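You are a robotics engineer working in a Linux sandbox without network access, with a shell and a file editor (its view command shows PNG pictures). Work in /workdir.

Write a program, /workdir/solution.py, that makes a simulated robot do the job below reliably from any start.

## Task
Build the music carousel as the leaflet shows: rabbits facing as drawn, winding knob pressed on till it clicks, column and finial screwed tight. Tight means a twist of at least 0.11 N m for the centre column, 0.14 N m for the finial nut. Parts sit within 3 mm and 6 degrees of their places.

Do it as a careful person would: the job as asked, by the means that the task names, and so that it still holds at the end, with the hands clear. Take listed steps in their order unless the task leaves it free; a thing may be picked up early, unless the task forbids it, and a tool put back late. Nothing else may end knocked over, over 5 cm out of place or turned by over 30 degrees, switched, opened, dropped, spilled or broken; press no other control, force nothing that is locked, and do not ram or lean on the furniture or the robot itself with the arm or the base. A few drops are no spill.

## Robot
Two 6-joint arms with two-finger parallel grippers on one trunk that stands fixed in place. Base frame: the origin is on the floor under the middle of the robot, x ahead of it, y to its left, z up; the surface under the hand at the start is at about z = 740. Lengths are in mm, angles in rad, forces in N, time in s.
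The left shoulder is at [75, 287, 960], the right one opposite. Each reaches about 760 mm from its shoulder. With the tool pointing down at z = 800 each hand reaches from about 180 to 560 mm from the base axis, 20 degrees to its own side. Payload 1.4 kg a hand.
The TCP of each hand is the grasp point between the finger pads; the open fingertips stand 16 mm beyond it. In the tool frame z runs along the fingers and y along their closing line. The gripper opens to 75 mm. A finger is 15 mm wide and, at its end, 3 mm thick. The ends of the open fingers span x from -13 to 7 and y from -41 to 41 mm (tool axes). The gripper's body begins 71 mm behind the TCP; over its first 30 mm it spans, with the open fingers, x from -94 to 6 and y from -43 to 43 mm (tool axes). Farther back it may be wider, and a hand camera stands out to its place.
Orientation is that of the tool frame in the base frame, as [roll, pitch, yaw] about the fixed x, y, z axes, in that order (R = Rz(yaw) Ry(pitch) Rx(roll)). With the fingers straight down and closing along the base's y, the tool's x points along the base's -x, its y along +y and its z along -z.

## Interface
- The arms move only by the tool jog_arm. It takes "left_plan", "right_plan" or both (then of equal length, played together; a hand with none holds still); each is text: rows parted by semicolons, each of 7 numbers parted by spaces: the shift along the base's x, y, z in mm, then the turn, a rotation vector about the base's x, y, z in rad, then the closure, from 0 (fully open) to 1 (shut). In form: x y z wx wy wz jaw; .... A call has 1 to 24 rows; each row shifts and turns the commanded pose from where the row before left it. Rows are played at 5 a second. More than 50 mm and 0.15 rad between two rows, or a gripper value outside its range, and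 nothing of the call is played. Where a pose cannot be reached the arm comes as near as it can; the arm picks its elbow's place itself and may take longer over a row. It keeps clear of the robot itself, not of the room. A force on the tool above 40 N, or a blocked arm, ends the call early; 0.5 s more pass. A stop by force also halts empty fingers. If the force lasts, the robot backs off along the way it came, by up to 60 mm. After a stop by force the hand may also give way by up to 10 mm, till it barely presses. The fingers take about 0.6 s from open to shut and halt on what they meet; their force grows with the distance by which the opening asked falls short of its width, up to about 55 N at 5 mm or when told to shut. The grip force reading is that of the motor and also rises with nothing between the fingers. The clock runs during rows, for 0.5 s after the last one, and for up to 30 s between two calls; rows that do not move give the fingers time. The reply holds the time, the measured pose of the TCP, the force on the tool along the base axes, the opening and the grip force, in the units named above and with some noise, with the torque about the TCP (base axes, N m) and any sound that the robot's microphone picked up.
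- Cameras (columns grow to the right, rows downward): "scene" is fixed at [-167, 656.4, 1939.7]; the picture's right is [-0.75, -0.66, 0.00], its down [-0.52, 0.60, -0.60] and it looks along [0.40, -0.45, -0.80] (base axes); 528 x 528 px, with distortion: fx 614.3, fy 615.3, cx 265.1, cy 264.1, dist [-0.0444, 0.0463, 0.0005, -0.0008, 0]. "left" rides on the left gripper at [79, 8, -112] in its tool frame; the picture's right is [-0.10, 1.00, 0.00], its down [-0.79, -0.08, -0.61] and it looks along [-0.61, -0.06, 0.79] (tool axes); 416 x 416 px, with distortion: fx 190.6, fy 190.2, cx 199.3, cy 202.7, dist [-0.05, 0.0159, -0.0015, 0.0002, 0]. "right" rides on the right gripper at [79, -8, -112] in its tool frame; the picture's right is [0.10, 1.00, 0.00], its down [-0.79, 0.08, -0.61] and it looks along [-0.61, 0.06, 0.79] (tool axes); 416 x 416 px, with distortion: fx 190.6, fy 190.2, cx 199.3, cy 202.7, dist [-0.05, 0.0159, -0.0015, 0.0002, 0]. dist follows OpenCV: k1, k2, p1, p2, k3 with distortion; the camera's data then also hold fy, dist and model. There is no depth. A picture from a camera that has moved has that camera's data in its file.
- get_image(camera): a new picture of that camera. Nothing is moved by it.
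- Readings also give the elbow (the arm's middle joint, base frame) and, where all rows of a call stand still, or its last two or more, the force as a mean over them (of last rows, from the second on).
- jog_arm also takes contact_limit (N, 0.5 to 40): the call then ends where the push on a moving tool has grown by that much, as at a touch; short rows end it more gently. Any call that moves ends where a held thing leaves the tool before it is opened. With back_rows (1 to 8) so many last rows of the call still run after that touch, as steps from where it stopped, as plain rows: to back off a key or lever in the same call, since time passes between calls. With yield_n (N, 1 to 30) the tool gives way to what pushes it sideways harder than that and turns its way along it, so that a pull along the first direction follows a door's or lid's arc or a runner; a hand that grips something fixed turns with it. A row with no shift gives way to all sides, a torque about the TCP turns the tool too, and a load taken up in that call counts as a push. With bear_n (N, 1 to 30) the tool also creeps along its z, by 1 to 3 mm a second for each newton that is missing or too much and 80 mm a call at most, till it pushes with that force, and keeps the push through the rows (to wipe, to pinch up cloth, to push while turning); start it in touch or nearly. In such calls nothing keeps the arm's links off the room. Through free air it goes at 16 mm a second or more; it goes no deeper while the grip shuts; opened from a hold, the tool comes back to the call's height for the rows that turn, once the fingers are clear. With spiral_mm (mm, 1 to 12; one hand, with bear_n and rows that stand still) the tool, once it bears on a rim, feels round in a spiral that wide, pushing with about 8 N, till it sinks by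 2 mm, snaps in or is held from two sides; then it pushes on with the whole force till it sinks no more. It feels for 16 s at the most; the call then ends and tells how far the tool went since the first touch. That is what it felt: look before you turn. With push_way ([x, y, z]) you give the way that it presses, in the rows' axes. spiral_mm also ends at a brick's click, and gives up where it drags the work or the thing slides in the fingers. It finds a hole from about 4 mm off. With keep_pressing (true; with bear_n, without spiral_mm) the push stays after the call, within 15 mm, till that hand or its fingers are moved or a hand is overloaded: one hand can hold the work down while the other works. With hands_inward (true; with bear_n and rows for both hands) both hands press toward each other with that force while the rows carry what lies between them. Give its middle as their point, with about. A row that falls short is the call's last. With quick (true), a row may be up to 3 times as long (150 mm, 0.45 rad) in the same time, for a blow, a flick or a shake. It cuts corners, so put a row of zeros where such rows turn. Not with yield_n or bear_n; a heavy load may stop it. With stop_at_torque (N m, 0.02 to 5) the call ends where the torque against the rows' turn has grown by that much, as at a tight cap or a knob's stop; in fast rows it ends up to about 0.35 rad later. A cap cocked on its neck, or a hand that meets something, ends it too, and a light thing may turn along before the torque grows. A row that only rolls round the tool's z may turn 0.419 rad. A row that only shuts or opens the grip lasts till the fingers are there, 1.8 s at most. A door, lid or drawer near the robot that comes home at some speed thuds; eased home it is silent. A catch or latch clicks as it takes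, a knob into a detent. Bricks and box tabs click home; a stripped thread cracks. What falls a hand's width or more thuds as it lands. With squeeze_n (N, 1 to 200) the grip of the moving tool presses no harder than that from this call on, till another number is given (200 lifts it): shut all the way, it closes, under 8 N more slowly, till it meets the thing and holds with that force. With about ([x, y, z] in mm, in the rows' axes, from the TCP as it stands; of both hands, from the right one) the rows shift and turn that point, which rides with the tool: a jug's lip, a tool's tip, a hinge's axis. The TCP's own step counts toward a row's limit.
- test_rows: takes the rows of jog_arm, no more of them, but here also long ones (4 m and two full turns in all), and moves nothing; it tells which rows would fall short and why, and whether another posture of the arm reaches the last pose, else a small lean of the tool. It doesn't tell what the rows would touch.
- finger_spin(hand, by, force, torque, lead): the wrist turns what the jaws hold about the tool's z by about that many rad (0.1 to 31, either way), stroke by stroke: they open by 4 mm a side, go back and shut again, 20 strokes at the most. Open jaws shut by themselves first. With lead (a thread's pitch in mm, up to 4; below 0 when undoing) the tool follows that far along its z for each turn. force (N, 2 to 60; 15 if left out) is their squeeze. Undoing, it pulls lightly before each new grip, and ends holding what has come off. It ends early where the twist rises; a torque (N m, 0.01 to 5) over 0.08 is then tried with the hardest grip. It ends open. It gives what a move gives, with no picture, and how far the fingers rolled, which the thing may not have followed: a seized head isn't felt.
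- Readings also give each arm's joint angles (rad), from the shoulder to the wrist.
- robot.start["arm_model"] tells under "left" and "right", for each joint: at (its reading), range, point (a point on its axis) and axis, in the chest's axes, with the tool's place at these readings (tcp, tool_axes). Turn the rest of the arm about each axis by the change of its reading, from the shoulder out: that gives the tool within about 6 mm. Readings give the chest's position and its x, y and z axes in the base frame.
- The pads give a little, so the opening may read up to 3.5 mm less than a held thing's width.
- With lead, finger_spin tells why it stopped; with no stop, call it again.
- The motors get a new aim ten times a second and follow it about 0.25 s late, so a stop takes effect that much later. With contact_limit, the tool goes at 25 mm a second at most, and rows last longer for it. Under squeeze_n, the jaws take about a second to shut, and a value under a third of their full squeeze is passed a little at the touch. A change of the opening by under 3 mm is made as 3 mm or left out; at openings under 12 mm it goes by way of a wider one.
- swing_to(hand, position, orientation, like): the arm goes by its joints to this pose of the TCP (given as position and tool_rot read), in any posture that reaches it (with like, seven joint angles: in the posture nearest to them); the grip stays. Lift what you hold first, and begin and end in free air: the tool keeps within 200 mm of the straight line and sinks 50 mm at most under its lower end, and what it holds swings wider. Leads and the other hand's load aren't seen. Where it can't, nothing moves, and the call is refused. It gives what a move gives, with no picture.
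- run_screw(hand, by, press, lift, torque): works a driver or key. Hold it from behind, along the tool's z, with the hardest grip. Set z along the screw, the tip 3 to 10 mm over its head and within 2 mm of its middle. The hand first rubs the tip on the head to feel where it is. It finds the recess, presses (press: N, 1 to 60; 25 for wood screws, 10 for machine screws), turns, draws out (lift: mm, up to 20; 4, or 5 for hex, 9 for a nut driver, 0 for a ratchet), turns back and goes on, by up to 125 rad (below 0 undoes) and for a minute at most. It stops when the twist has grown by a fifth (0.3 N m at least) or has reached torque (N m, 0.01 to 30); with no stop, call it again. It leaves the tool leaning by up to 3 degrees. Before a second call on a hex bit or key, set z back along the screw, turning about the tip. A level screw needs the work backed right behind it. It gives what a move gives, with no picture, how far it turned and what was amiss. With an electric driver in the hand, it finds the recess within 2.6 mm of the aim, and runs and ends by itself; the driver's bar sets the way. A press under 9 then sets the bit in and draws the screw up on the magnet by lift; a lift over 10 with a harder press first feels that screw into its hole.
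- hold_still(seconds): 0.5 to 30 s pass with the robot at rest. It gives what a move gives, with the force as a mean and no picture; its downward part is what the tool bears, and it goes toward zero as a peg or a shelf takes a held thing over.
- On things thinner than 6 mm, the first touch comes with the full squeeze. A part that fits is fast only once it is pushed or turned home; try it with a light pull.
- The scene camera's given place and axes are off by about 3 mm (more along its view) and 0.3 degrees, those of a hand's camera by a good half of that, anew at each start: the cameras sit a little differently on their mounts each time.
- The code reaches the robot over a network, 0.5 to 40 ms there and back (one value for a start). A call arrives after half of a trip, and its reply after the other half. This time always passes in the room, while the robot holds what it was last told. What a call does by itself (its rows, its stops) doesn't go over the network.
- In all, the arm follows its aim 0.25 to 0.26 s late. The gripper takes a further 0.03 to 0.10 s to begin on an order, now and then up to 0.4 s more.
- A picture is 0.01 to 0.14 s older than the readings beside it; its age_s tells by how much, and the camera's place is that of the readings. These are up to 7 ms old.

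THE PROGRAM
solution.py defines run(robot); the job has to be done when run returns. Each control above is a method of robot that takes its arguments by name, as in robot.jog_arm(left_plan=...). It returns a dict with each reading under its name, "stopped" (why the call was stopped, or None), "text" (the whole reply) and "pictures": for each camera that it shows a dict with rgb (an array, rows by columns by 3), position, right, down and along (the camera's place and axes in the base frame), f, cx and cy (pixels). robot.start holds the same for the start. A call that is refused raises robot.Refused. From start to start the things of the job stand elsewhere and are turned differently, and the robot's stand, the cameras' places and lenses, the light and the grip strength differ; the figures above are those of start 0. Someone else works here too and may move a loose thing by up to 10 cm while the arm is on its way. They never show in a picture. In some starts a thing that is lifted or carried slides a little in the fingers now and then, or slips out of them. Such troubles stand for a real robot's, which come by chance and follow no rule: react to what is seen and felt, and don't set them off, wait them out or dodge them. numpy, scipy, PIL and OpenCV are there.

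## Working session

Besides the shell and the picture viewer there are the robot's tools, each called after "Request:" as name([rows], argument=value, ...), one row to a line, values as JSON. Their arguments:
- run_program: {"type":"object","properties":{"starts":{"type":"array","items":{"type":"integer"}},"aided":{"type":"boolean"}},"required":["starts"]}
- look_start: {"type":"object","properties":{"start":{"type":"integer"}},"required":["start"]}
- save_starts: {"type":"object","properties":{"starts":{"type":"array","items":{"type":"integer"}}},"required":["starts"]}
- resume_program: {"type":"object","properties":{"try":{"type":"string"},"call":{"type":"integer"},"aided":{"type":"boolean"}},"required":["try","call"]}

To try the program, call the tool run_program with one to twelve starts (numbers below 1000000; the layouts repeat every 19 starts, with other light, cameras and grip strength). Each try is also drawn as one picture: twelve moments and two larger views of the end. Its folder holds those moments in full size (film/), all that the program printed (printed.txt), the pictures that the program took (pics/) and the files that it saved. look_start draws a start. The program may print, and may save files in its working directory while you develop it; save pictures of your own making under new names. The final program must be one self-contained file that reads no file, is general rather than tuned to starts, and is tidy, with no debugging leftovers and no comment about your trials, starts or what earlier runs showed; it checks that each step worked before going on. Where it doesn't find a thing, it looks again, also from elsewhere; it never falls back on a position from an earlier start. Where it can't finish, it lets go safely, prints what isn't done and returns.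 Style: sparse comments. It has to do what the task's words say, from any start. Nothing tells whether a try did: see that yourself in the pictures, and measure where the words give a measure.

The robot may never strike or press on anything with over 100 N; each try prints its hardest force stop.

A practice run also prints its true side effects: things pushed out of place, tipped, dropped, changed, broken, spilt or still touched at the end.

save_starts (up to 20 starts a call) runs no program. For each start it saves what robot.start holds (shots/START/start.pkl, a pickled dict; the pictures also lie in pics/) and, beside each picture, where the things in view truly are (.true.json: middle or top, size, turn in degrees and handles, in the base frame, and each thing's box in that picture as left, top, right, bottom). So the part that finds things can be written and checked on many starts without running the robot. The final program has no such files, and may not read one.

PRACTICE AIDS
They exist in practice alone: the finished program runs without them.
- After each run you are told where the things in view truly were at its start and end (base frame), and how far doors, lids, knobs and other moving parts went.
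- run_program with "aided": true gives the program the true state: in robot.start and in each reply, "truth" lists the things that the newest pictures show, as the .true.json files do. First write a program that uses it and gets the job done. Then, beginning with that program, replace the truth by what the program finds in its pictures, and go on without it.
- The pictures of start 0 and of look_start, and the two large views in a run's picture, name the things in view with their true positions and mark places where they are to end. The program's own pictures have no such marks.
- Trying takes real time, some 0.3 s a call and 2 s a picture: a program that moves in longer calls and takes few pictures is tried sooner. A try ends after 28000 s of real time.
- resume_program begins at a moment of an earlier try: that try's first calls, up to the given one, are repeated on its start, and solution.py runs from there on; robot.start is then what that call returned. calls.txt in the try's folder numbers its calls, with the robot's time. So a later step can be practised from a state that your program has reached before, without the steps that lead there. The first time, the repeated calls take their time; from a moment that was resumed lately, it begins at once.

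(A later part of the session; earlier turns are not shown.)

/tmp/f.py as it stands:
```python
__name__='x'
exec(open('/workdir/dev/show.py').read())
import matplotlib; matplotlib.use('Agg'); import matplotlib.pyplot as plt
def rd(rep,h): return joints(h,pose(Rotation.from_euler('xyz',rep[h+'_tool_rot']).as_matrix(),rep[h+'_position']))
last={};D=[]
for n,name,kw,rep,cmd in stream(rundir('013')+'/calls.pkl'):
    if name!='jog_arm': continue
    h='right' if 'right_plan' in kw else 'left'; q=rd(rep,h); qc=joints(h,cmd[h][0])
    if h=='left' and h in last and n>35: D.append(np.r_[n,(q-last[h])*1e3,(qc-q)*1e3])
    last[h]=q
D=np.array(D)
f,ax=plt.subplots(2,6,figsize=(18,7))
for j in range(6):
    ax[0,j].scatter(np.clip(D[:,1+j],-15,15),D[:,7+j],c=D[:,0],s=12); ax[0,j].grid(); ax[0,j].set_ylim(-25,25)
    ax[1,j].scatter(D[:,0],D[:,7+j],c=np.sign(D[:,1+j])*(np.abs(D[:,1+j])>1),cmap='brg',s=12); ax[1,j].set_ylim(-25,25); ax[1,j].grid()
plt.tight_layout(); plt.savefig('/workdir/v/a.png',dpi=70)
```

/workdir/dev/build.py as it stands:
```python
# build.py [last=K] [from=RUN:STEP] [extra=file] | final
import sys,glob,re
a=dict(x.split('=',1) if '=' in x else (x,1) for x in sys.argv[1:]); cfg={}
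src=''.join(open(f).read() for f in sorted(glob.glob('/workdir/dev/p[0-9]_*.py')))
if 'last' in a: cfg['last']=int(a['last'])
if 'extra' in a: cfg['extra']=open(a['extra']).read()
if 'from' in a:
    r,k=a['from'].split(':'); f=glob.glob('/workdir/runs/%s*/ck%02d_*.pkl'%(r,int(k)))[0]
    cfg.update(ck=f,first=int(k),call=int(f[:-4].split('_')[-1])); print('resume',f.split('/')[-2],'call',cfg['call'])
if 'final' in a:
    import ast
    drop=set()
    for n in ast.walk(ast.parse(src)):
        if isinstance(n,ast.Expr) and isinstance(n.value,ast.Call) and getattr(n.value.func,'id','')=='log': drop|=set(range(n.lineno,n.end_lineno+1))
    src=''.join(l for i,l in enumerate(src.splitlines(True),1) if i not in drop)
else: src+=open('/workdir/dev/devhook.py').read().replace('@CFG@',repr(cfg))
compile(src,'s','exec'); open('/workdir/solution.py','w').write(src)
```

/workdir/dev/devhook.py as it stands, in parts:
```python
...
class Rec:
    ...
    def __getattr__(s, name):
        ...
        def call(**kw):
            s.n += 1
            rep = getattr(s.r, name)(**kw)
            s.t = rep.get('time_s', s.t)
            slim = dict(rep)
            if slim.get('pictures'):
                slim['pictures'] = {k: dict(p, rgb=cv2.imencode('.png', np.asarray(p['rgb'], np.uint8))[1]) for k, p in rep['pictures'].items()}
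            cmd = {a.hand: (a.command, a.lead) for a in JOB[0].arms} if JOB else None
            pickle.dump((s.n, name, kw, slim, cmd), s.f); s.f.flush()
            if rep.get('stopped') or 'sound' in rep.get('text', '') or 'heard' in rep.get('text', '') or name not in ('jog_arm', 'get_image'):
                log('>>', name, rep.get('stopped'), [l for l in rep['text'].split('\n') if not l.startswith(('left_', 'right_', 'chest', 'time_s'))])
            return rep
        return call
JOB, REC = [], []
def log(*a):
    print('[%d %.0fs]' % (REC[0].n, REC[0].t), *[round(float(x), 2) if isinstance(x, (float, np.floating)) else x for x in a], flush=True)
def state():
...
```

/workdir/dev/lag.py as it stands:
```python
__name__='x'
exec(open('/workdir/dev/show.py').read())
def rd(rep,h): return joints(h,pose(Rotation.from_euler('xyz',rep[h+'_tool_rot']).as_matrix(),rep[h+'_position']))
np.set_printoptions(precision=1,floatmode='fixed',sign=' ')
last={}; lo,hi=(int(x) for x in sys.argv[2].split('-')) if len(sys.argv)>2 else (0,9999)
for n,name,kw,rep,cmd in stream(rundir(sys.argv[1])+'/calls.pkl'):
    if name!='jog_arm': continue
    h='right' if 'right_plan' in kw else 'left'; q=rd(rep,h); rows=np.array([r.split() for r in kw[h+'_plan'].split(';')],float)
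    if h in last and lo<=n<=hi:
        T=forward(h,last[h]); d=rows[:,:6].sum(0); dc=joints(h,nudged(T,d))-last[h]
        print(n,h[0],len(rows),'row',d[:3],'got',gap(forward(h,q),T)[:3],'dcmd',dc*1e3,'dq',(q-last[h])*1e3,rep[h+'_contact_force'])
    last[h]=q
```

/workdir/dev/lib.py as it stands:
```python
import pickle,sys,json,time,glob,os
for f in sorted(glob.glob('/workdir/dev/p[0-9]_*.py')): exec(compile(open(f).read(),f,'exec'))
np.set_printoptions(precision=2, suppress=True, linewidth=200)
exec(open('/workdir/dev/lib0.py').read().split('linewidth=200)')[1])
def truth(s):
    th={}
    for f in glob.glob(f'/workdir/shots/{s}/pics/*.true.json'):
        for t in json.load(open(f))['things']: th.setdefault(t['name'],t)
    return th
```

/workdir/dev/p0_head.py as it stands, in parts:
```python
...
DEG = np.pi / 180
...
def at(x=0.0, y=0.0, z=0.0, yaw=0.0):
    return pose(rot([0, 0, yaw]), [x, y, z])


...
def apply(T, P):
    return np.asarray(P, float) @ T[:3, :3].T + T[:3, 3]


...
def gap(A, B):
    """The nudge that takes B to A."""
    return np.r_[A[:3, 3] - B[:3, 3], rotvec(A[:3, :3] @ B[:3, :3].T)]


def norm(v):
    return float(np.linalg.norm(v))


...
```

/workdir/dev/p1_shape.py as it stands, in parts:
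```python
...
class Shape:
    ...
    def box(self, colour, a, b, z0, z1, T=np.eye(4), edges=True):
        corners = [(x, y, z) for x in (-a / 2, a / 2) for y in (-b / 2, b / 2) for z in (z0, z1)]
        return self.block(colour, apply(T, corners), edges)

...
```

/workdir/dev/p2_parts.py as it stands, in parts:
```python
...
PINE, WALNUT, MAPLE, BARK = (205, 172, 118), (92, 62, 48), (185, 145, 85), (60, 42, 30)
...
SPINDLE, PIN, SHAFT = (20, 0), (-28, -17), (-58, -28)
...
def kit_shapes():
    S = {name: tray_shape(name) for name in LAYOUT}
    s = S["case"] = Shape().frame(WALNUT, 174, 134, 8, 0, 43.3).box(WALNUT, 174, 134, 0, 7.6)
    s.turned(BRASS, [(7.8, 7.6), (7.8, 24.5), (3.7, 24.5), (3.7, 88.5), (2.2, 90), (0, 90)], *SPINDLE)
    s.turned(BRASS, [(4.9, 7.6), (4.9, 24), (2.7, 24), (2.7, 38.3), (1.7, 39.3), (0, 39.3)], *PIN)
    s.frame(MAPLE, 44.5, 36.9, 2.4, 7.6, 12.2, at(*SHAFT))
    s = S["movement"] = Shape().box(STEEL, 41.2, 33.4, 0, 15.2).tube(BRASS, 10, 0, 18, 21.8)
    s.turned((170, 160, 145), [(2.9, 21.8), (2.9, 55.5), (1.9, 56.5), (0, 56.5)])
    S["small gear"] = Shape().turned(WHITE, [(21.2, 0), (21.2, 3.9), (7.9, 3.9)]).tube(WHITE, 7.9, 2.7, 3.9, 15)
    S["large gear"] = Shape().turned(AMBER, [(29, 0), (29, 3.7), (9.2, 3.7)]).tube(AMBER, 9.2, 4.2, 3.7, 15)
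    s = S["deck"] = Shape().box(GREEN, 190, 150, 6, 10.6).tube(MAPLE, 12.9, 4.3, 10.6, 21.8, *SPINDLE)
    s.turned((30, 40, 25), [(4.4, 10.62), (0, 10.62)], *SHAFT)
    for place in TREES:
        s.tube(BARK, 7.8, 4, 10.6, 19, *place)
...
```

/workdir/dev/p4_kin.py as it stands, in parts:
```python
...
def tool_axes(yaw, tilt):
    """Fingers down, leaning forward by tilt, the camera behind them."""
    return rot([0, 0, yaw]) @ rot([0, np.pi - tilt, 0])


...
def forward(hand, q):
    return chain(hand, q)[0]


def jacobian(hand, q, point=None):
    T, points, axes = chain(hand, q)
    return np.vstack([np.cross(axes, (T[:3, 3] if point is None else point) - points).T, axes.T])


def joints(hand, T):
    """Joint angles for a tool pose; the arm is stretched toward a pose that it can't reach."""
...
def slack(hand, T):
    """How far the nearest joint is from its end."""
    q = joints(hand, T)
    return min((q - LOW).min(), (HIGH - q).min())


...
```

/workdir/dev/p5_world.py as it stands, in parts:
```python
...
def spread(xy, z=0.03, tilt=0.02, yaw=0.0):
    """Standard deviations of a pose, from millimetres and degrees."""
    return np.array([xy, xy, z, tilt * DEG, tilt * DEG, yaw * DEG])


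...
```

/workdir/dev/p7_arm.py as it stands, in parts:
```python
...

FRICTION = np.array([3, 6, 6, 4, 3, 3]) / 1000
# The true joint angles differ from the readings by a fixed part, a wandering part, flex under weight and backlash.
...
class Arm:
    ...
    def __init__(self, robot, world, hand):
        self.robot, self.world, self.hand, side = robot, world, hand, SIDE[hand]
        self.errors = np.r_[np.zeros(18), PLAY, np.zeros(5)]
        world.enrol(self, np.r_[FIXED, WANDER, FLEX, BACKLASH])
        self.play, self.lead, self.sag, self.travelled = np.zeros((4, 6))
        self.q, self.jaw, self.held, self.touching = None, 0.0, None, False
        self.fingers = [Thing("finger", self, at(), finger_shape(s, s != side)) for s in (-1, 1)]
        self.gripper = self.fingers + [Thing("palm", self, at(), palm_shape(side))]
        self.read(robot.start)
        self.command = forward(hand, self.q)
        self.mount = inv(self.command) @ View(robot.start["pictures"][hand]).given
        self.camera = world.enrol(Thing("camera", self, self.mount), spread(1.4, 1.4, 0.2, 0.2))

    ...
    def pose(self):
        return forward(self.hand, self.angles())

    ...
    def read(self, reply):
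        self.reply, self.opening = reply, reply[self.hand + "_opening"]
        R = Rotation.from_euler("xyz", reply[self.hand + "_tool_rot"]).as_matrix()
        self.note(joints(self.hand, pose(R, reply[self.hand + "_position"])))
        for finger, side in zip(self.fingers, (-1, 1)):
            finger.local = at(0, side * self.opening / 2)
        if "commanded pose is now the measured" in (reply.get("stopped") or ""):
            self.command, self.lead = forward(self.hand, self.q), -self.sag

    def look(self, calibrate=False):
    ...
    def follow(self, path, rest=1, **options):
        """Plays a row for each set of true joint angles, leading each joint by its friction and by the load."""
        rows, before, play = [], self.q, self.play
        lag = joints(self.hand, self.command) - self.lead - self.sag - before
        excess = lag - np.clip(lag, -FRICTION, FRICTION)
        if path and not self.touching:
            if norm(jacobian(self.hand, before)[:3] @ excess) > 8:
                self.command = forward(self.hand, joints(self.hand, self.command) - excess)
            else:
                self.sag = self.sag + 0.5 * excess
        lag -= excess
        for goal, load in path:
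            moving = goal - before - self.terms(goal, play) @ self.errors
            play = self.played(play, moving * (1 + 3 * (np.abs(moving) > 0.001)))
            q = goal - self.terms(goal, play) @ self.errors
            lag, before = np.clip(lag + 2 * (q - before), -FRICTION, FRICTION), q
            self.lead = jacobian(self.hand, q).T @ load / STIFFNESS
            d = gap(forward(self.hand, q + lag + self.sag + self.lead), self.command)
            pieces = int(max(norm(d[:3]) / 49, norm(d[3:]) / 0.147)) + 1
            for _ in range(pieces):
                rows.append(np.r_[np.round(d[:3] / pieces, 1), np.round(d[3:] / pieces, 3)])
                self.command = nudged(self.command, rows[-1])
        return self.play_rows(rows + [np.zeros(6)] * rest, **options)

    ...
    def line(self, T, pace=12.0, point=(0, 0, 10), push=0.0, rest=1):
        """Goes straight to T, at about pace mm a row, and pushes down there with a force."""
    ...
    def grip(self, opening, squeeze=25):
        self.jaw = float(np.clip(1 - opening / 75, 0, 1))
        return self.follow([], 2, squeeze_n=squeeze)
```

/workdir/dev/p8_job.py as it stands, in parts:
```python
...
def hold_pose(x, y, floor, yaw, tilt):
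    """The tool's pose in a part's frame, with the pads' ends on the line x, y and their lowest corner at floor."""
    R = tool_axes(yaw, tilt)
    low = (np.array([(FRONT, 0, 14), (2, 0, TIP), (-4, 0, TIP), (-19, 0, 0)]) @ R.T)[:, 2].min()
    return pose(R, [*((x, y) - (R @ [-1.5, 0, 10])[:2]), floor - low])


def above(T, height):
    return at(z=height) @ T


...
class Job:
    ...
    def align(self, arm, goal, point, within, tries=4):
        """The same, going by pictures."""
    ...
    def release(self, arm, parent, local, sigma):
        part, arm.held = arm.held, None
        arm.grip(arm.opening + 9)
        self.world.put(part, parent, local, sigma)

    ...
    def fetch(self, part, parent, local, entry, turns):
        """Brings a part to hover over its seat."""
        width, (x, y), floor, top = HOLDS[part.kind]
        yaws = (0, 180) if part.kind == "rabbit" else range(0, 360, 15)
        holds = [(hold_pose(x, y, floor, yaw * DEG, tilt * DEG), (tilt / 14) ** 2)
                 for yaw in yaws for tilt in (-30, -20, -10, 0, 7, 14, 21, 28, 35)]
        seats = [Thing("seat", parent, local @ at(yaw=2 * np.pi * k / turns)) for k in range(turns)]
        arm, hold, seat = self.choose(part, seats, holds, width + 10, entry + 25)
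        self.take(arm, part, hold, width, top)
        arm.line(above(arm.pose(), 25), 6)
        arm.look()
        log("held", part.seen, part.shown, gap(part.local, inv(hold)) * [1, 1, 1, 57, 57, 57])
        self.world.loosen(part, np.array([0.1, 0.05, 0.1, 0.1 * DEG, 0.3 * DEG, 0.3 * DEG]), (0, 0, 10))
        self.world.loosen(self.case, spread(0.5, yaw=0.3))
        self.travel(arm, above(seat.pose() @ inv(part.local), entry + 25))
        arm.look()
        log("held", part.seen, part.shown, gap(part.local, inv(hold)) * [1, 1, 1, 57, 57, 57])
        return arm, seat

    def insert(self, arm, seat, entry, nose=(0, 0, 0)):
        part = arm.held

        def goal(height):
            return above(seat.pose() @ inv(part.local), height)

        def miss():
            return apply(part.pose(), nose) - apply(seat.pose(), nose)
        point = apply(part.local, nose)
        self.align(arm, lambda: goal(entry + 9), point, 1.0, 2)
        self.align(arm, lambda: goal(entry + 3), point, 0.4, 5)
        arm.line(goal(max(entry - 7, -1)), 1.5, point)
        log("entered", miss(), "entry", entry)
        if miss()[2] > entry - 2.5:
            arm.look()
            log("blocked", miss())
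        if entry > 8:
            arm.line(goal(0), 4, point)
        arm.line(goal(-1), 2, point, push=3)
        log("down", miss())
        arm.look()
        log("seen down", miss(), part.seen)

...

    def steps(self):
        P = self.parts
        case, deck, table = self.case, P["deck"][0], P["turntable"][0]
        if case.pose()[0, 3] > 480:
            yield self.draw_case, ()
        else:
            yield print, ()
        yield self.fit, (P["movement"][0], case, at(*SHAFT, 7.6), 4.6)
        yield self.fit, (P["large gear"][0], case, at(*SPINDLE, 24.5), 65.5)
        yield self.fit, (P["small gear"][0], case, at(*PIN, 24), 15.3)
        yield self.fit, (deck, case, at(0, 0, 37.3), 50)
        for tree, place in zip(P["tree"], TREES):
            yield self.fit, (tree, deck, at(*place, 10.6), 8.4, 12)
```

View /workdir/v/a.png

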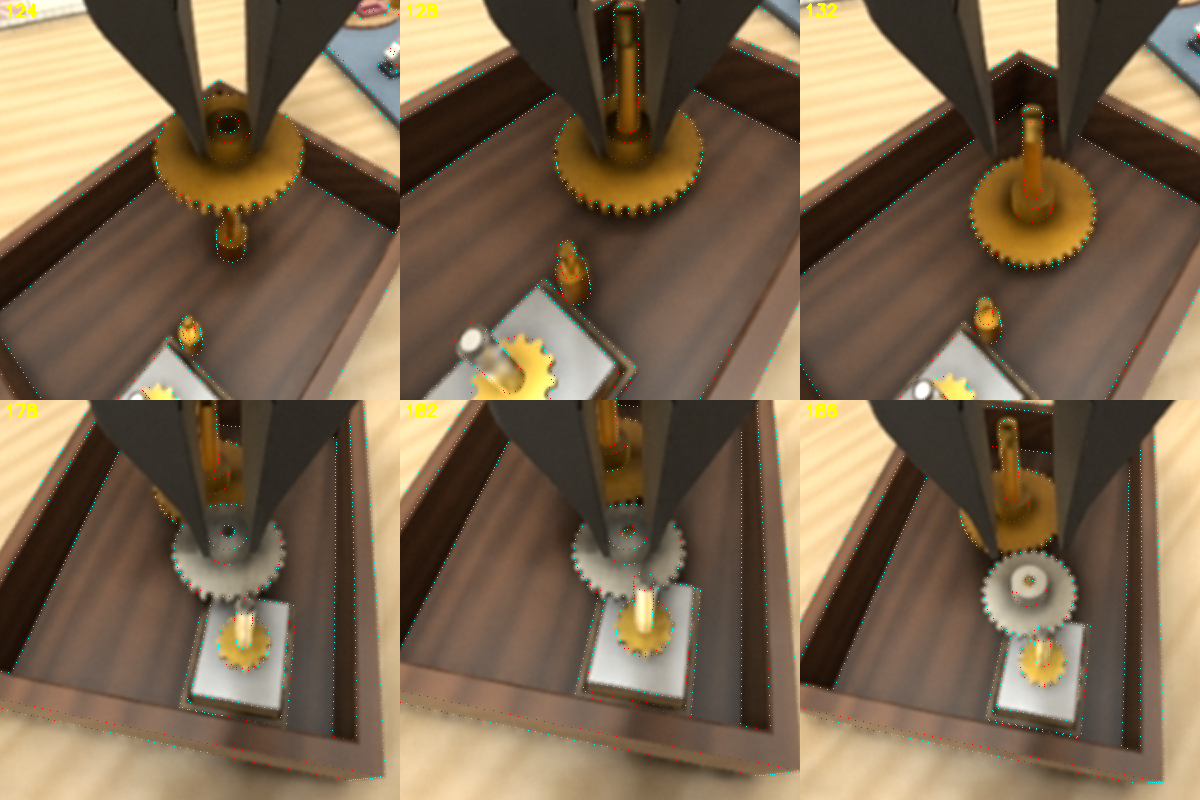

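```bash
cd /workdir; sed -i '/matplotlib/d; /^f,ax/,$d' /tmp/f.py; cat >> /tmp/f.py <<'E'
np.set_printoptions(precision=1)
for lo,hi in ((53,73),(95,124),(136,146),(153,178)):
  E=D[(D[:,0]>=lo)&(D[:,0]<=hi)]; print(lo,hi)
  for j in range(6):
    dq,lag=E[:,1+j],E[:,7+j]; o=''
    for nm,m in (('+',dq>1.5),('-',dq<-1.5),('0',abs(dq)<=1.5)):
        o+='  %s n=%2d mean %5.1f sd %4.1f'%(nm,m.sum(),lag[m].mean() if m.any() else 0,lag[m].std() if m.any() else 0)
    print(' J',j+1,o)
E
python /tmp/f.py; python dev/lag.py 013 102-124 | cut -c1-150
```

```text
53 73
 J 1   + n= 2 mean   5.3 sd  0.5  - n= 4 mean   7.3 sd  1.7  0 n=10 mean   8.0 sd  1.6
 J 2   + n= 5 mean   1.5 sd  2.2  - n= 6 mean  -9.2 sd  4.1  0 n= 5 mean  -3.5 sd  8.0
 J 3   + n= 7 mean  13.9 sd  3.5  - n= 6 mean   1.4 sd  7.3  0 n= 3 mean  12.7 sd  3.5
 J 4   + n= 7 mean -14.9 sd  4.7  - n= 8 mean -22.7 sd  3.7  0 n= 1 mean -28.4 sd  0.0
 J 5   + n= 4 mean  -4.3 sd  2.0  - n= 3 mean  -7.8 sd  1.8  0 n= 9 mean  -7.9 sd  4.1
 J 6   + n= 3 mean   2.4 sd  1.9  - n= 4 mean  -1.3 sd  3.6  0 n= 9 mean   2.4 sd  3.1
95 124
 J 1   + n= 5 mean  11.7 sd  3.4  - n= 3 mean   9.3 sd  1.8  0 n=15 mean  10.0 sd  2.1
 J 2   + n= 2 mean  -0.9 sd  0.1  - n= 5 mean -10.5 sd  3.3  0 n=16 mean  -0.9 sd  3.2
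 J 3   + n=11 mean  19.5 sd  3.4  - n= 6 mean  12.5 sd  1.7  0 n= 6 mean  13.8 sd  3.8
 J 4   + n= 9 mean -27.5 sd  2.5  - n=12 mean -30.1 sd  4.0  0 n= 2 mean -27.1 sd  2.5
 J 5   + n= 6 mean  -2.6 sd  1.8  - n= 8 mean  -9.2 sd  3.7  0 n= 9 mean  -5.8 sd  4.7
 J 6   + n= 8 mean   3.7 sd  1.4  - n= 9 mean   1.1 sd  3.2  0 n= 6 mean   4.7 sd  3.4
136 146
 J 1   + n= 1 mean  16.0 sd  0.0  - n= 2 mean  18.1 sd  0.2  0 n= 5 mean  17.0 sd  0.7
 J 2   + n= 4 mean  18.5 sd  4.4  - n= 3 mean   8.7 sd  3.0  0 n= 1 mean   8.1 sd  0.0
 J 3   + n= 2 mean -14.2 sd  2.0  - n= 3 mean -12.0 sd  1.7  0 n= 3 mean -10.9 sd  0.1
 J 4   + n= 3 mean -13.2 sd  3.5  - n= 4 mean -13.0 sd  4.4  0 n= 1 mean -11.9 sd  0.0
 J 5   + n= 4 mean  16.4 sd  2.0  - n= 2 mean  12.5 sd  3.3  0 n= 2 mean  18.1 sd  0.8
 J 6   + n= 4 mean  12.7 sd  2.3  - n= 3 mean   8.2 sd  1.7  0 n= 1 mean  16.8 sd  0.0
153 178
 J 1   + n= 6 mean  10.2 sd  1.2  - n= 5 mean  11.8 sd  2.2  0 n= 9 mean  11.6 sd  0.9
 J 2   + n= 4 mean  -2.1 sd  2.0  - n= 3 mean -13.0 sd  1.2  0 n=13 mean  -6.8 sd  6.2
 J 3   + n= 7 mean  19.3 sd  4.8  - n= 5 mean  12.0 sd  3.1  0 n= 8 mean  21.9 sd  4.0
 J 4   + n= 7 mean -26.1 sd  3.8  - n= 7 mean -28.4 sd  3.0  0 n= 6 mean -29.5 sd  3.0
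 J 5   + n= 5 mean   1.7 sd  1.2  - n= 8 mean  -2.8 sd  2.4  0 n= 7 mean  -1.5 sd  2.3
 J 6   + n= 5 mean   6.2 sd  1.0  - n= 8 mean   1.7 sd  2.4  0 n= 7 mean   2.8 sd  3.6
102 l 2 row [ -0.4   1.0 -10.1] got [ 1.3 -1.1 -3.5] dcmd [  0.2  13.9  17.7 -23.9  -2.9  -2.4] dq [ -1.0   4.0   7.4 -17.4  -4.3  -5.4] [-0.2, -0.3, 
103 l 2 row [-0.7  0.8 -1.3] got [-0.3  1.6 -3.3] dcmd [ 0.1  0.2  5.0 -2.6  1.1  7.0] dq [  0.5   0.6  12.3 -10.8  -3.5   5.3] [2.9, -3.2, -0.2]
104 l 2 row [ 0.0 -1.2  2.8] got [-1.6 -0.0  0.1] dcmd [-0.1 -1.4 -8.8  8.3  5.1  0.0] dq [-1.9  0.0 -0.4  5.3  1.4 -0.3] [-3.8, 4.3, -0.8]
105 l 2 row [ 3.0  1.5  1.6] got [ 2.1 -0.7  1.0] dcmd [10.9 -1.4 -3.6  0.4 10.0  2.2] dq [ 4.8  0.0 -3.6 -3.8  8.0  3.2] [0.5, 0.6, 0.3]
107 l 2 row [-0.5  0.8 -0.8] got [-0.2  0.7  0.0] dcmd [ 2.9  1.2  1.4  2.1  4.3 -7.0] dq [ 2.3  1.0 -1.5  4.7  2.0 -7.0] [-0.2, 0.4, -0.6]
108 l 2 row [-0.2  2.3 -0.4] got [-0.3  2.9 -0.1] dcmd [ -1.2  -3.5   6.8  -0.6 -11.5   4.8] dq [ 2.6 -2.9  5.0  3.7 -4.2  3.2] [1.5, -1.0, -0.1]
109 l 2 row [ 1.5 -4.3 -0.2] got [ 1.3 -3.3  0.1] dcmd [ 0.1  6.4 -8.9 -8.1 14.0  2.7] dq [-0.1  2.5 -4.0 -8.9  8.7 -2.5] [-1.5, 0.6, 0.1]
110 l 2 row [-2.1  2.3 -0.2] got [-1.8  1.5  0.0] dcmd [ 0.2 -1.9  3.7  8.6 -0.9  2.4] dq [-1.4  0.1 -0.5  9.6 -1.8  5.8] [-1.0, 0.4, -0.1]
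112 l 2 row [ 0.9 -1.3 -1.8] got [ 1.6 -0.9  0.1] dcmd [-0.0  3.7  1.3 -9.0  0.4 -7.2] dq [ 3.1  0.7 -1.2 -5.8  5.2 -2.5] [-0.8, -0.3, 0.6]
113 l 2 row [-2.5  2.2 -0.9] got [-1.8  1.2 -1.5] dcmd [-0.2 -1.6  6.2  5.8  1.4  7.7] dq [-0.9 -1.1  8.0 -1.1  0.2  2.6] [0.9, -0.7, 1.0]
114 l 2 row [ 1.9 -1.8  2.2] got [ 0.2  0.0  2.1] dcmd [  0.2   2.0 -12.3   3.9   1.1   0.0] dq [ -0.0   1.0 -10.3  12.0  -0.9  -0.2] [-0.8, 1.1, -0.3
115 l 2 row [-1.4  0.8 -2.6] got [-0.2 -0.5 -1.8] dcmd [-0.0 -1.3 12.9 -9.4  2.1  0.6] dq [ -0.8   0.0   7.4 -10.1   0.7  -0.6] [0.4, -1.0, 0.8]
117 l 2 row [ 2.5 -2.1  1.9] got [ 0.5 -0.3  0.2] dcmd [  0.1   2.2 -11.3  -0.1   0.0   1.1] dq [ 0.6 -0.6  0.3 -2.3  0.6 -1.2] [-0.1, -0.3, -0.4]
118 l 2 row [-0.7  1.0  0.5] got [ 0.8 -0.0  1.4] dcmd [ 0.2  0.9 -3.7  9.1 -0.8  1.4] dq [ 0.2  1.3 -8.0  6.6 -1.0  7.2] [-1.0, 0.9, -1.1]
119 l 2 row [-1.2  0.4 -2.2] got [ 0.3 -0.6 -0.3] dcmd [ 0.1 -1.1 11.1 -8.2  1.5 -7.3] dq [ 1.0 -0.5  2.3 -4.9  3.3 -3.8] [-0.6, -0.2, 0.1]
120 l 2 row [-1.0  2.5 -0.7] got [-2.0  2.3 -1.4] dcmd [ 0.1  0.8  0.9  8.5 -7.2 -0.7] dq [ 0.8 -0.7  6.8  4.2 -0.2  0.0] [0.5, -1.4, 0.5]
122 l 2 row [ 4.5 -3.7  2.6] got [ 2.8 -3.0  0.7] dcmd [  0.2   0.5 -11.2  -9.9  -1.1  -0.6] dq [ -1.7   1.2  -4.9 -11.0  -2.6  -2.4] [1.0, -0.9, 0.5]
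123 l 2 row [-1.4  1.3  0.5] got [-1.2  1.4  0.2] dcmd [-0.1 -1.2 -0.2  8.4 -0.1  1.9] dq [ 0.8 -0.1 -0.8  8.4  1.0  2.1] [-1.2, 1.1, 0.9]
```

```bash
cd /workdir; python - <<'E'
p='dev/p7_arm.py'; s=open(p).read()
s=s.replace("FRICTION = np.array([3, 6, 6, 4, 3, 3]) / 1000","FRICTION = np.array([1.5, 5, 3.5, 2, 2.3, 2]) / 1000")
s=s.replace("self.play, self.lead, self.sag, self.travelled = np.zeros((4, 6))","self.play, self.lead, self.travelled = np.zeros((3, 6))")
a=s.index("        lag = joints(self.hand, self.command) - self.lead - self.sag"); b=s.index("        for goal, load in path:")
s=s[:a]+"""        lag = joints(self.hand, self.command) - self.lead - before
        excess = lag - np.clip(lag, -FRICTION, FRICTION)
        if path and not self.touching:
            share = 1 if norm(jacobian(self.hand, before)[:3] @ excess) > 2 else 0.6
            self.command = forward(self.hand, joints(self.hand, self.command) - share * excess)
        lag -= excess
"""+s[b:]
s=s.replace("q + lag + self.sag + self.lead","q + lag + self.lead").replace("forward(self.hand, self.q), -self.sag","forward(self.hand, self.q), np.zeros(6)")
open(p,'w').write(s)
p='dev/devhook.py'; s=open(p).read()
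s=s.replace("else x for x in a], flush=True)","else x for x in a], flush=True, file=LOGF)").replace("JOB, REC = [], []","JOB, REC, LOGF = [], [], open('log.txt', 'w')")
open(p,'w').write(s)
p='dev/p2_parts.py'; s=open(p).read()
s=s.replace("(7.8, 7.6), (7.8, 24.5), (3.7, 24.5)","(7.8, 8), (7.8, 26), (3.7, 26)").replace("(4.9, 7.6), (4.9, 24), (2.7, 24), (2.7, 38.3), (1.7, 39.3), (0, 39.3)","(4.9, 8), (4.9, 26), (2.7, 26), (2.7, 39), (1.7, 40), (0, 40)")
s=s.replace("box(WALNUT, 174, 134, 0, 7.6)","box(WALNUT, 174, 134, 0, 8)").replace("2.4, 7.6, 12.2","2.4, 8, 12.5")
open(p,'w').write(s)
p='dev/p8_job.py'; s=open(p).read()
s=s.replace("at(*SHAFT, 7.6)","at(*SHAFT, 8)").replace("24.5), 65.5","26), 64").replace("at(*PIN, 24), 15.3","at(*PIN, 26), 14")
s=s.replace("point, 1.0, 2)","point, 1.2, 2)").replace("point, 0.4, 5)","point, 0.7, 3)")
open(p,'w').write(s)
E
cat > dev/L <<'E'
#!/bin/bash
# L RUN [grep args]: log without settle lines
d=$(ls -d /workdir/runs/$1* | head -1); shift
grep -v settle $d/log.txt | grep "${@:-.}" | cut -c1-200
E
chmod +x dev/L; python dev/build.py from=013:4
```

```text
resume 013_start0 call 186
```

Request:
resume_program(try="013_start0", call=186, aided=true)

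```text
start 0: the program ran to its end; ended at 388 s after 118 calls; force stops 0; side effects: none; picture: runs/014_start0/film.png
truly, at the start (base frame, mm): music box case middle [549.0, 12.0, 785.0], turned -64.0 degrees; clockwork movement middle [373.0, 220.0, 773.0], turned -82.0 degrees; small gear middle [368.0, 295.0, 752.0], turned -82.0 degrees; large gear middle [361.0, 380.0, 752.0], turned -82.0 degrees; carousel deck middle [514.0, 406.0, 756.0], turned -82.0 degrees; carousel turntable middle [595.0, -226.0, 754.0], turned -91.0 degrees; little tree middle [496.0, 242.0, 769.0], turned -82.0 degrees; little tree middle [565.0, 251.0, 769.0], turned -82.0 degrees; wooden rabbit middle [476.0, -194.0, 768.0], turned -91.0 degrees; brass pole middle [411.0, -193.0, 779.0], turned -91.0 degrees; wooden rabbit middle [475.0, -259.0, 768.0], turned -91.0 degrees; brass pole middle [410.0, -248.0, 779.0], turned -91.0 degrees; wooden rabbit middle [474.0, -324.0, 768.0], turned -91.0 degrees; brass pole middle [409.0, -303.0, 779.0], turned -91.0 degrees; wooden rabbit middle [473.0, -389.0, 768.0], turned -91.0 degrees; brass pole middle [409.0, -358.0, 779.0], turned -91.0 degrees
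truly, at the end (base frame, mm): music box case middle [369.0, 21.0, 785.0], turned -62.0 degrees; clockwork movement middle [317.0, 59.0, 777.0], turned -62.0 degrees; carousel deck middle [369.0, 21.0, 789.0], turned -62.0 degrees; carousel turntable middle [595.0, -226.0, 754.0], turned -91.0 degrees; little tree middle [350.0, 95.0, 813.0], turned -92.0 degrees; little tree middle [393.0, 92.0, 814.0], turned -122.0 degrees; wooden rabbit middle [476.0, -194.0, 768.0], turned -91.0 degrees; brass pole middle [411.0, -193.0, 779.0], turned -91.0 degrees; wooden rabbit middle [475.0, -259.0, 768.0], turned -91.0 degrees; brass pole middle [410.0, -248.0, 779.0], turned -91.0 degrees; wooden rabbit middle [474.0, -324.0, 768.0], turned -91.0 degrees; brass pole middle [409.0, -303.0, 779.0], turned -91.0 degrees; wooden rabbit middle [473.0, -389.0, 768.0], turned -91.0 degrees; brass pole middle [409.0, -358.0, 779.0], turned -91.0 degrees; striped canopy middle [593.0, -371.0, 762.0], turned -91.0 degrees; winding knob middle [345.0, 459.0, 754.0], turned -82.0 degrees
```

```bash
cd /workdir; dev/L 014; cat runs/014*/printed.txt | tail; grep settle runs/014*/log.txt | cut -d'[' -f3 | tr -d ']' | awk '{print sqrt($1*$1+$2*$2)}' | sort -n | awk '{a[NR]=$1}END{print NR,a[int(NR/4)],a[int(NR/2)],a[int(NR*.75)]}'
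```

```text
[186 0s] ==== step 4 fit deck real 0
[186 0s] choose deck 0.6 left tilt 7.0 room 11.74 [array([0.16, 0.94, 1.27, 0.85, 0.09, 0.81]), array([-0.74,  0.78,  1.43,  0.82, -0.05, -0.43])]
[190 251s] seen deck 0.88 368.72
[192 254s] align [0.29 0.88 0.94]
[197 259s] align [ 0.53  0.35 -0.12]
[198 261s] grip 23.7 25.7 [-0.14  0.73 -0.01 -0.01  0.    0.  ]
[200 263s] held 0.89 457.39 [-1.22 -0.15 -0.9   0.   -0.04  0.12]
[203 268s] held 0.93 429.7 [-1.33 -0.18 -1.08  0.05  0.02  0.08]
[208 274s] align [ 1.26  1.21 -1.6 ]
[213 279s] align [ 0.22 -0.41  0.5 ]
[215 280s] align [-0.24 -0.04 -0.76]
[216 284s] entered [-1.23  0.14 42.66] entry 50
[218 288s] down [-0.43  0.12 -0.24]
[219 288s] seen down [-0.34 -0.03  0.48] 0.84
[223 293s] placed deck [-0.23 -0.44  0.62 -0.46  0.23 -0.2 ] 0.86
[223 293s] ==== step 5 fit tree real 75
[223 293s] choose tree 0.07 left tilt 0.0 room 11.86 [array([-0.16,  0.97,  1.21,  0.96,  0.  ,  0.24]), array([-0.62,  0.6 ,  1.69,  0.86,  0.01, -0.04])]
[227 299s] seen tree 0.98 9.64
[232 304s] align [1.18 0.25 1.59]
[236 309s] align [ 1.56 -0.7  -1.42]
[240 312s] align [ 1.1  -0.14  1.39]
[245 316s] align [ 0.65 -0.09 -0.1 ]
[246 318s] grip 21.8 22.6 [-0.68  0.07  0.09  0.   -0.    0.  ]
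[248 320s] held 0.9 18.83 [-0.19 -0.06  0.45 -0.18 -0.18  0.13]
[250 323s] held 0.84 18.58 [ 0.06 -0.11  0.48 -0.17  0.18  0.18]
[254 327s] align [ 0.06 -1.13  0.87]
[259 332s] align [ 0.71 -0.12  0.39]
[261 334s] align [ 0.58 -0.4   0.65]
[263 336s] align [ 0.33 -0.15  0.01]
[264 339s] entered [-0.12  0.06  0.69] entry 8.4
[266 341s] down [-0.08  0.16  0.13]
[267 341s] seen down [-0.5   0.51  0.46] 0.77
[271 346s] placed tree [ 0.07 -0.   -1.09  0.41  0.37 -0.  ] 0.68
[271 346s] ==== step 6 fit tree real 149
[271 346s] choose tree 0.77 left tilt 7.0 room 11.84 [array([-0.09,  1.17,  0.8 ,  1.05, -0.03, -0.21]), array([-0.56,  0.61,  1.66,  0.76,  0.01,  0.01])]
[275 354s] seen tree 0.88 18.93
[277 357s] align [-3.87  0.5  -4.32]
[279 358s] align [ 0.22 -0.33 -0.97]
[281 360s] align [ 0.3  -0.59 -0.31]
[282 362s] grip 22.0 22.6 [-0.19 -0.58  0.33 -0.    0.   -0.  ]
[284 364s] held 0.24 32.37 [-0.92  0.03 -0.35  0.13  0.44 -0.15]
[286 368s] held 0.82 33.11 [-1.79 -0.02 -0.85 -0.09  0.35  0.09]
[289 371s] align [0.35 0.51 0.11]
[294 376s] align [-1.57  0.84 -1.61]
[296 378s] align [ 0.15 -0.41 -0.16]
[297 381s] entered [ 0.85 -0.21  2.7 ] entry 8.4
[299 383s] down [ 0.19  0.22 -0.39]
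[300 383s] seen down [-0.19  0.43  0.05] 0.67
[304 388s] placed tree [ 0.02 -0.02  0.15  0.09  0.34 -0.  ] 0.88
[304 388s] end real 206
47 0.430813 0.86977 1.32004
```

```bash
cd /workdir; python - <<'E'
p='dev/devhook.py'; s=open(p).read()
a=s.index("            if rep.get('stopped') or"); b=s.index("            return rep")
s=s[:a]+"""            odd = [l for l in rep['text'].split('\\n') if l and not l.startswith(('left_', 'right_', 'chest', 'time_s')) and 'joints allow' not in l]
            if name != 'get_image' and (rep.get('stopped') or odd): log('>>', name, rep.get('stopped'), odd)
"""+s[b:]
open(p,'w').write(s)
p='dev/p8_job.py'; s=open(p).read()
s=s.replace("""        yaws = (0, 180) if part.kind == "rabbit" else range(0, 360, 15)
        holds = [(hold_pose(x, y, floor, yaw * DEG, tilt * DEG), (tilt / 14) ** 2)
                 for yaw in yaws for tilt in (-30, -20, -10, 0, 7, 14, 21, 28, 35)]
""","""        yaws, shifts = ((0, 180), (0, -5, 5)) if part.kind == "rabbit" else (range(0, 360, 15), (0,))
        holds = [(hold_pose(x + shift, y, floor, yaw * DEG, tilt * DEG), (tilt / 14) ** 2 + (shift / 8) ** 2)
                 for yaw in yaws for shift in shifts for tilt in (-28, -21, -14, -7, 0, 7, 14, 21, 28, 35)]
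""")
s=s.replace("at(0, 0, 37.3), 50)","at(0, 0, 38), 50)").replace("at(*place, 10.6), 8.4, 12)\n","""at(*place, 11), 8, 12)
        yield self.press_on, (P["knob"][0], deck, at(*SHAFT, 13), 13.5, 12)
        yield self.fit, (table, deck, at(*SPINDLE, 22), 30)
        yield self.screw_on, (P["column"][0], table, at(z=18), 12, 12)
""")
s=s.replace("    def steps(self):","""    def press_on(self, part, parent, local, entry, turns):
        arm, seat = self.fetch(part, parent, local, entry, turns)
        self.insert(arm, seat, entry)
        T = arm.pose()
        arm.grip(0, 60)
        arm.touching = True
        for force in (8, 14, 20, 26, 32):
            arm.line(T, 2, apply(part.local, (0, 0, 0)), push=force, rest=2)
            arm.look()
            log("press", force, gap(arm.pose(), T), gap(part.pose(), seat.pose())[:3], arm.reply[arm.hand + "_contact_force"])
        arm.line(arm.pose())
        arm.line(arm.pose())
        arm.touching = False
        self.release(arm, parent, seat.local, spread(0.5, 3, 1, 2))
        arm.line(above(arm.pose(), 45), 10)
        arm.look()
        log("placed", part.kind, gap(part.local, seat.local) * [1, 1, 1, 57, 57, 57], part.seen)

    def screw_on(self, part, parent, local, entry, turns):
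        arm, seat = self.fetch(part, parent, local, entry, turns)
        self.insert(arm, seat, entry)

    def steps(self):""")
open(p,'w').write(s)
E
python dev/build.py from=014:7
```

```text
resume 014_start0 call 304
```

Request:
resume_program(try="014_start0", call=304, aided=true)

```text
start 0: the program ran to its end; ended at 549 s after 117 calls; force stops 0; side effects: mc column is still touched; picture: runs/015_start0/film.png
truly, at the start (base frame, mm): music box case middle [549.0, 12.0, 785.0], turned -64.0 degrees; clockwork movement middle [373.0, 220.0, 773.0], turned -82.0 degrees; small gear middle [368.0, 295.0, 752.0], turned -82.0 degrees; large gear middle [361.0, 380.0, 752.0], turned -82.0 degrees; carousel deck middle [514.0, 406.0, 756.0], turned -82.0 degrees; carousel turntable middle [595.0, -226.0, 754.0], turned -91.0 degrees; little tree middle [496.0, 242.0, 769.0], turned -82.0 degrees; little tree middle [565.0, 251.0, 769.0], turned -82.0 degrees; wooden rabbit middle [476.0, -194.0, 768.0], turned -91.0 degrees; brass pole middle [411.0, -193.0, 779.0], turned -91.0 degrees; wooden rabbit middle [475.0, -259.0, 768.0], turned -91.0 degrees; brass pole middle [410.0, -248.0, 779.0], turned -91.0 degrees; wooden rabbit middle [474.0, -324.0, 768.0], turned -91.0 degrees; brass pole middle [409.0, -303.0, 779.0], turned -91.0 degrees; wooden rabbit middle [473.0, -389.0, 768.0], turned -91.0 degrees; brass pole middle [409.0, -358.0, 779.0], turned -91.0 degrees
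truly, at the end (base frame, mm): music box case middle [369.0, 21.0, 785.0], turned -62.0 degrees; carousel deck middle [369.0, 21.0, 789.0], turned -62.0 degrees; carousel turntable middle [379.0, 3.0, 809.0], turned -63.0 degrees; little tree middle [350.0, 95.0, 814.0], turned -92.0 degrees; little tree middle [394.0, 92.0, 813.0], turned -122.0 degrees; wooden rabbit middle [476.0, -194.0, 768.0], turned -91.0 degrees; brass pole middle [411.0, -193.0, 779.0], turned -91.0 degrees; wooden rabbit middle [475.0, -259.0, 768.0], turned -91.0 degrees; wooden rabbit middle [474.0, -324.0, 768.0], turned -91.0 degrees; brass pole middle [409.0, -303.0, 779.0], turned -91.0 degrees; wooden rabbit middle [473.0, -389.0, 768.0], turned -91.0 degrees; brass pole middle [409.0, -358.0, 779.0], turned -91.0 degrees; striped canopy middle [593.0, -371.0, 762.0], turned -91.0 degrees; winding knob middle [317.0, 60.0, 801.0], turned -153.0 degrees; centre column middle [379.0, 3.0, 871.0], turned -34.0 degrees; right carousel tray middle [519.0, -310.0, 748.0], turned -91.0 degrees
```

```bash
cd /workdir; dev/L 015 -v align; cat runs/015*/printed.txt | tail
```

```text
[304 0s] ==== step 7 press_on knob real 0
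[304 0s] choose knob 0.04 left tilt 0.0 room 3.99 [array([0.51, 0.63, 1.9 , 0.61, 0.  , 0.12]), array([-0.77,  0.6 ,  1.74,  0.8 ,  0.  ,  0.07])]
[308 394s] seen knob 0.91 49.43
[319 406s] grip 22.1 22.2 [ 0.12 -0.4  -0.13  0.   -0.   -0.  ]
[321 408s] held 0.89 41.92 [ 0.2  -0.12 -0.24  0.04 -0.12  0.06]
[325 416s] held 0.77 41.01 [ 0.12 -0.14 -0.37  0.05 -0.19  0.08]
[333 426s] entered [1.25 0.13 9.08] entry 13.5
[335 429s] down [0.28 0.18 1.81]
[336 429s] seen down [-0.26  0.35  2.52] 0.75
[339 432s] press 8 [-0.04  0.07 -0.13 -0.   -0.   -0.  ] [-0.36  0.43  2.42] [0.0, 0.3, 9.4]
[340 434s] >> jog_arm None ['heard: snap']
[341 434s] press 14 [ 0.66 -0.21 -1.37  0.01  0.   -0.  ] [0.19 0.3  1.21] [-1.9, 0.7, 14.9]
[343 437s] press 20 [ 0.52 -0.17 -1.47  0.    0.   -0.  ] [0.05 0.34 1.15] [1.2, -0.5, 20.4]
[345 439s] press 26 [ 0.32 -0.   -1.89  0.   -0.   -0.  ] [-0.09  0.48  0.78] [0.2, -1.0, 25.3]
[347 442s] press 32 [ 0.21 -0.05 -2.5   0.   -0.   -0.  ] [-0.22  0.47  0.21] [0.0, 0.5, 30.2]
[352 448s] placed knob [ 0.12 -0.3   0.7   0.09  0.1  -0.  ] 0.7
[352 448s] ==== step 8 fit turntable real 114
[352 448s] choose turntable 1.26 right tilt 14.0 room 6.9 [array([ 0.14,  1.17,  0.84,  0.89, -0.03, -0.1 ]), array([0.78, 0.67, 1.55, 0.69, 0.01, 0.04])]
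[363 474s] seen turntable 0.62 595.77
[371 484s] grip 21.1 22 [-0.28 -0.18 -0.9   0.    0.    0.  ]
[373 486s] held 0.5 688.88 [-1.24  0.13 -1.48 -0.08  0.2   0.01]
[376 490s] held 0.44 688.48 [-1.31  0.16 -1.57 -0.18  0.03 -0.11]
[386 503s] entered [ 0.34 -0.09 28.24] entry 30
[387 503s] blocked [ 0.56  0.11 28.41]
[389 507s] down [-1.36 -0.89 -0.08]
[390 507s] seen down [ 0.06 -0.98  0.38] 0.43
[394 512s] placed turntable [ 0.42 -0.23  0.54  0.51  0.51 -0.08] 0.5
[394 512s] ==== step 9 screw_on column real 203
[394 512s] choose column 0.78 right tilt 7.0 room 38.61 [array([-0.33,  0.59,  1.74,  0.69, -0.01, -0.07]), array([ 0.77,  0.76,  1.15,  1.11, -0.  ,  0.01])]
[397 518s] seen column 0.82 77.29
[403 527s] grip 21.1 21.8 [ 0.11 -0.76 -0.1   0.01  0.    0.  ]
[405 529s] held 0.56 108.49 [-0.18 -0.54 -0.45  0.65  0.26 -0.37]
[408 535s] held 0.44 105.16 [-0.38 -0.54 -0.58  0.68  0.24 -0.4 ]
[418 547s] entered [-0.21  0.04  3.9 ] entry 12
[420 549s] down [1.3  0.65 1.53]
[421 549s] seen down [1.42 1.83 2.  ] 0.3
[421 549s] end real 259
```

```bash
cd /workdir; python dev/show.py 015 2 3 1 332 352 376 394 408 421
```

```text
[332, 352, 376, 394, 408, 421]
```

View /workdir/v/a.png

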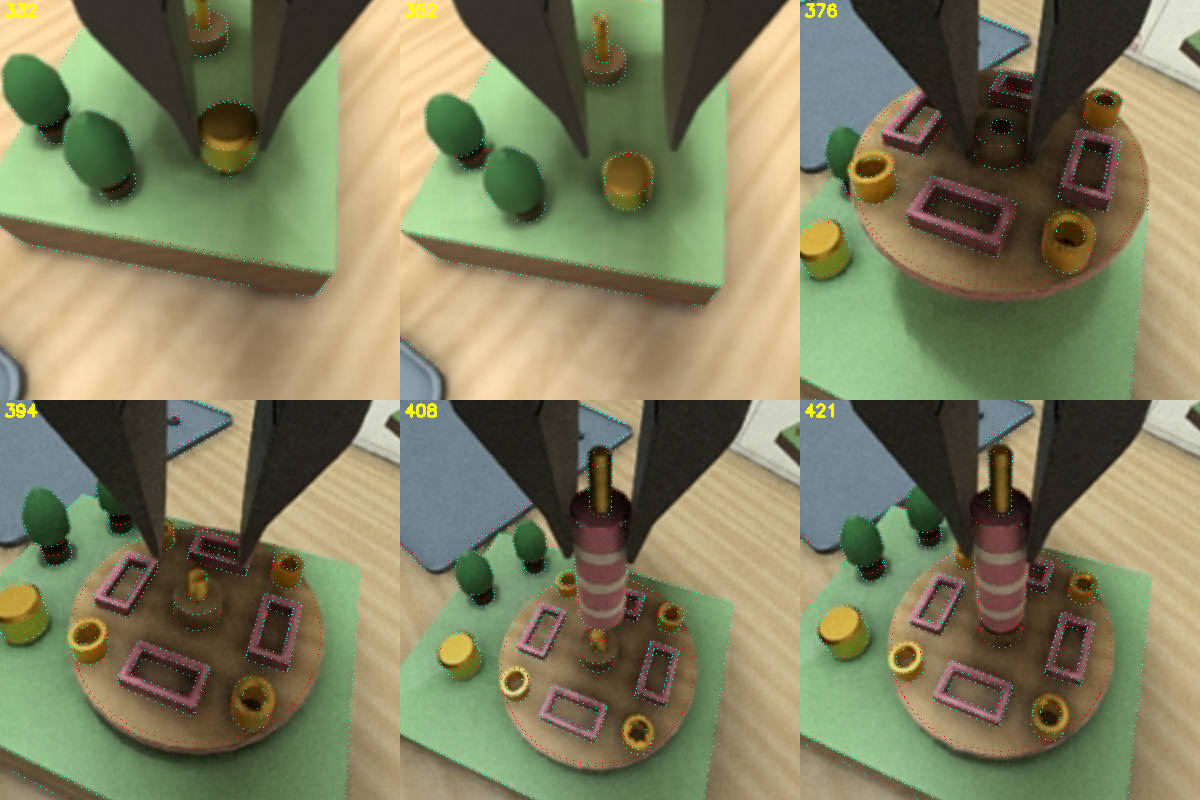

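```bash
cd /workdir; cat > /tmp/x.py <<'E'
arm=job.arms[1]; part=arm.held; table=job.parts['turntable'][0]
job.release(arm,table,at(z=23),spread(0.5,2,1,2))
arm.grip(36)
arm.look(); log('col',part.local[:3,3],part.seen)
best=max((slack('right',pose(tool_axes(y,0),part.pose()[:3,3]+[0,0,62]))-abs(joints('right',pose(tool_axes(y,0),part.pose()[:3,3]+[0,0,62]))[5]+0.9)*0.3,y) for y in np.arange(-3.1,3.1,.1))
log(best)
goal=lambda:pose(tool_axes(best[1],0),apply(part.pose(),[0,0,64]))
log(joints('right',goal()))
job.align(arm,goal,(0,0,0),0.8,3)
def show(): log(gap(arm.pose(),goal())*[1,1,1,57,57,57],arm.q,arm.reply['right_moment'],arm.reply['right_contact_force'],arm.opening,[ (t['name'],t.get('middle'),t.get('turn')) for t in arm.reply.get('truth',[]) if 'column' in t['name'] or 'turntable' in t['name'] or 'case' in t['name']])
for k in range(3):
    arm.read(job.robot.finger_spin(hand='right',by=12,force=15,torque=0.16,lead=1.5)); 
    r=job.robot.get_image(camera='right'); arm.reply=dict(arm.reply,truth=r.get('truth',[])); show()
    if k==0: log(r['truth'][0])
    arm.look(); log('col',part.local[:3,3],part.seen)
E
python dev/build.py from=015:10 extra=/tmp/x.py
```

```text
resume 015_start0 call 421
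```

Request:
resume_program(try="015_start0", call=421, aided=true)

```text
start 0: the program ran to its end; ended at 749 s after 26 calls; force stops 0; side effects: none; picture: runs/016_start0/film.png
truly, at the start (base frame, mm): music box case middle [549.0, 12.0, 785.0], turned -64.0 degrees; clockwork movement middle [373.0, 220.0, 773.0], turned -82.0 degrees; small gear middle [368.0, 295.0, 752.0], turned -82.0 degrees; large gear middle [361.0, 380.0, 752.0], turned -82.0 degrees; carousel deck middle [514.0, 406.0, 756.0], turned -82.0 degrees; carousel turntable middle [595.0, -226.0, 754.0], turned -91.0 degrees; little tree middle [496.0, 242.0, 769.0], turned -82.0 degrees; little tree middle [565.0, 251.0, 769.0], turned -82.0 degrees; wooden rabbit middle [476.0, -194.0, 768.0], turned -91.0 degrees; brass pole middle [411.0, -193.0, 779.0], turned -91.0 degrees; wooden rabbit middle [475.0, -259.0, 768.0], turned -91.0 degrees; brass pole middle [410.0, -248.0, 779.0], turned -91.0 degrees; wooden rabbit middle [474.0, -324.0, 768.0], turned -91.0 degrees; brass pole middle [409.0, -303.0, 779.0], turned -91.0 degrees; wooden rabbit middle [473.0, -389.0, 768.0], turned -91.0 degrees; brass pole middle [409.0, -358.0, 779.0], turned -91.0 degrees
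truly, at the end (base frame, mm): music box case middle [369.0, 21.0, 785.0], turned -62.0 degrees; clockwork movement middle [317.0, 60.0, 776.0], turned -62.0 degrees; carousel deck middle [369.0, 21.0, 789.0], turned -62.0 degrees; carousel turntable middle [379.0, 3.0, 809.0], turned -63.0 degrees; little tree middle [350.0, 95.0, 813.0], turned -92.0 degrees; little tree middle [394.0, 92.0, 813.0], turned -122.0 degrees; wooden rabbit middle [476.0, -194.0, 768.0], turned -91.0 degrees; brass pole middle [411.0, -193.0, 779.0], turned -91.0 degrees; wooden rabbit middle [475.0, -259.0, 768.0], turned -91.0 degrees; brass pole middle [410.0, -248.0, 779.0], turned -91.0 degrees; wooden rabbit middle [474.0, -324.0, 768.0], turned -91.0 degrees; brass pole middle [409.0, -303.0, 779.0], turned -91.0 degrees; wooden rabbit middle [473.0, -389.0, 768.0], turned -91.0 degrees; brass pole middle [409.0, -358.0, 779.0], turned -91.0 degrees; striped canopy middle [593.0, -371.0, 762.0], turned -91.0 degrees; winding knob middle [317.0, 60.0, 801.0], turned -153.0 degrees
```

```bash
cd /workdir; grep -v -e settle runs/016*/log.txt | cut -c1-600; cat runs/016*/printed.txt | tail; python dev/show.py 016 2 3 1 430-460
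```

```text
[424 551s] col [-0.15 -0.42 22.  ] 0.39
[424 551s] (np.float64(0.23644511537038895), np.float64(1.8000000000000038))
[424 551s] [ 0.85  0.83  1.02  1.29 -0.   -0.95]
[430 565s] align [ 0.75 -0.38 -1.01]
[435 570s] align [-0.66 -0.95 -0.5 ]
[438 572s] align [-0.59 -1.16 -0.67]
[439 644s] >> finger_spin None ['fingers rolled: 3.019', 'strokes: 5']
[440 644s] [  -3.46    2.02    6.64    1.11    1.4  -167.27] [ 0.66  0.63  1.33  1.18 -0.01  1.83] [0.0, 0.0, 0.04] [0.4, -0.2, -0.2] 75.0 [('music box case', None, None), ('carousel turntable', None, None)]
[440 644s] {'name': 'music box case', 'centre': [369.0, 21.0, 785.0], 'size': [190.0, 150.0, 90.0], 'yaw': -62.0, 'tilt': 0, 'foot_top_z': [740.0, 830.0]}
[441 644s] col [-0.08 -0.13 21.98] 0.49
[442 682s] >> finger_spin the arm has no room for the strokes ['fingers rolled: 0.052', 'strokes: 3', 'stopped: the arm has no room for the strokes']
[443 682s] [  2.85  -2.12   7.92  -2.01  -1.4  177.97] [ 0.66  0.6   1.39  1.15 -0.01  2.05] [0.0, -0.02, -0.01] [-2.1, -0.6, 0.0] 21.1 [('music box case', None, None), ('carousel turntable', None, None)]
[444 682s] col [-0.11 -0.14 22.01] 0.33
[445 749s] >> finger_spin None ['fingers rolled: 0.314', 'strokes: 3']
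[446 749s] [  -0.19   -1.44    3.9     1.76   -0.14 -152.49] [0.65 0.68 1.26 1.2  0.   1.57] [-0.02, 0.04, -0.02] [1.4, 0.1, 1.6] 74.9 [('music box case', None, None), ('carousel turntable', None, None)]
[447 749s] col [-0.19 -0.08 21.97] 0.51
[447 749s] end real 272
[430, 435, 438, 441, 444, 447]
```

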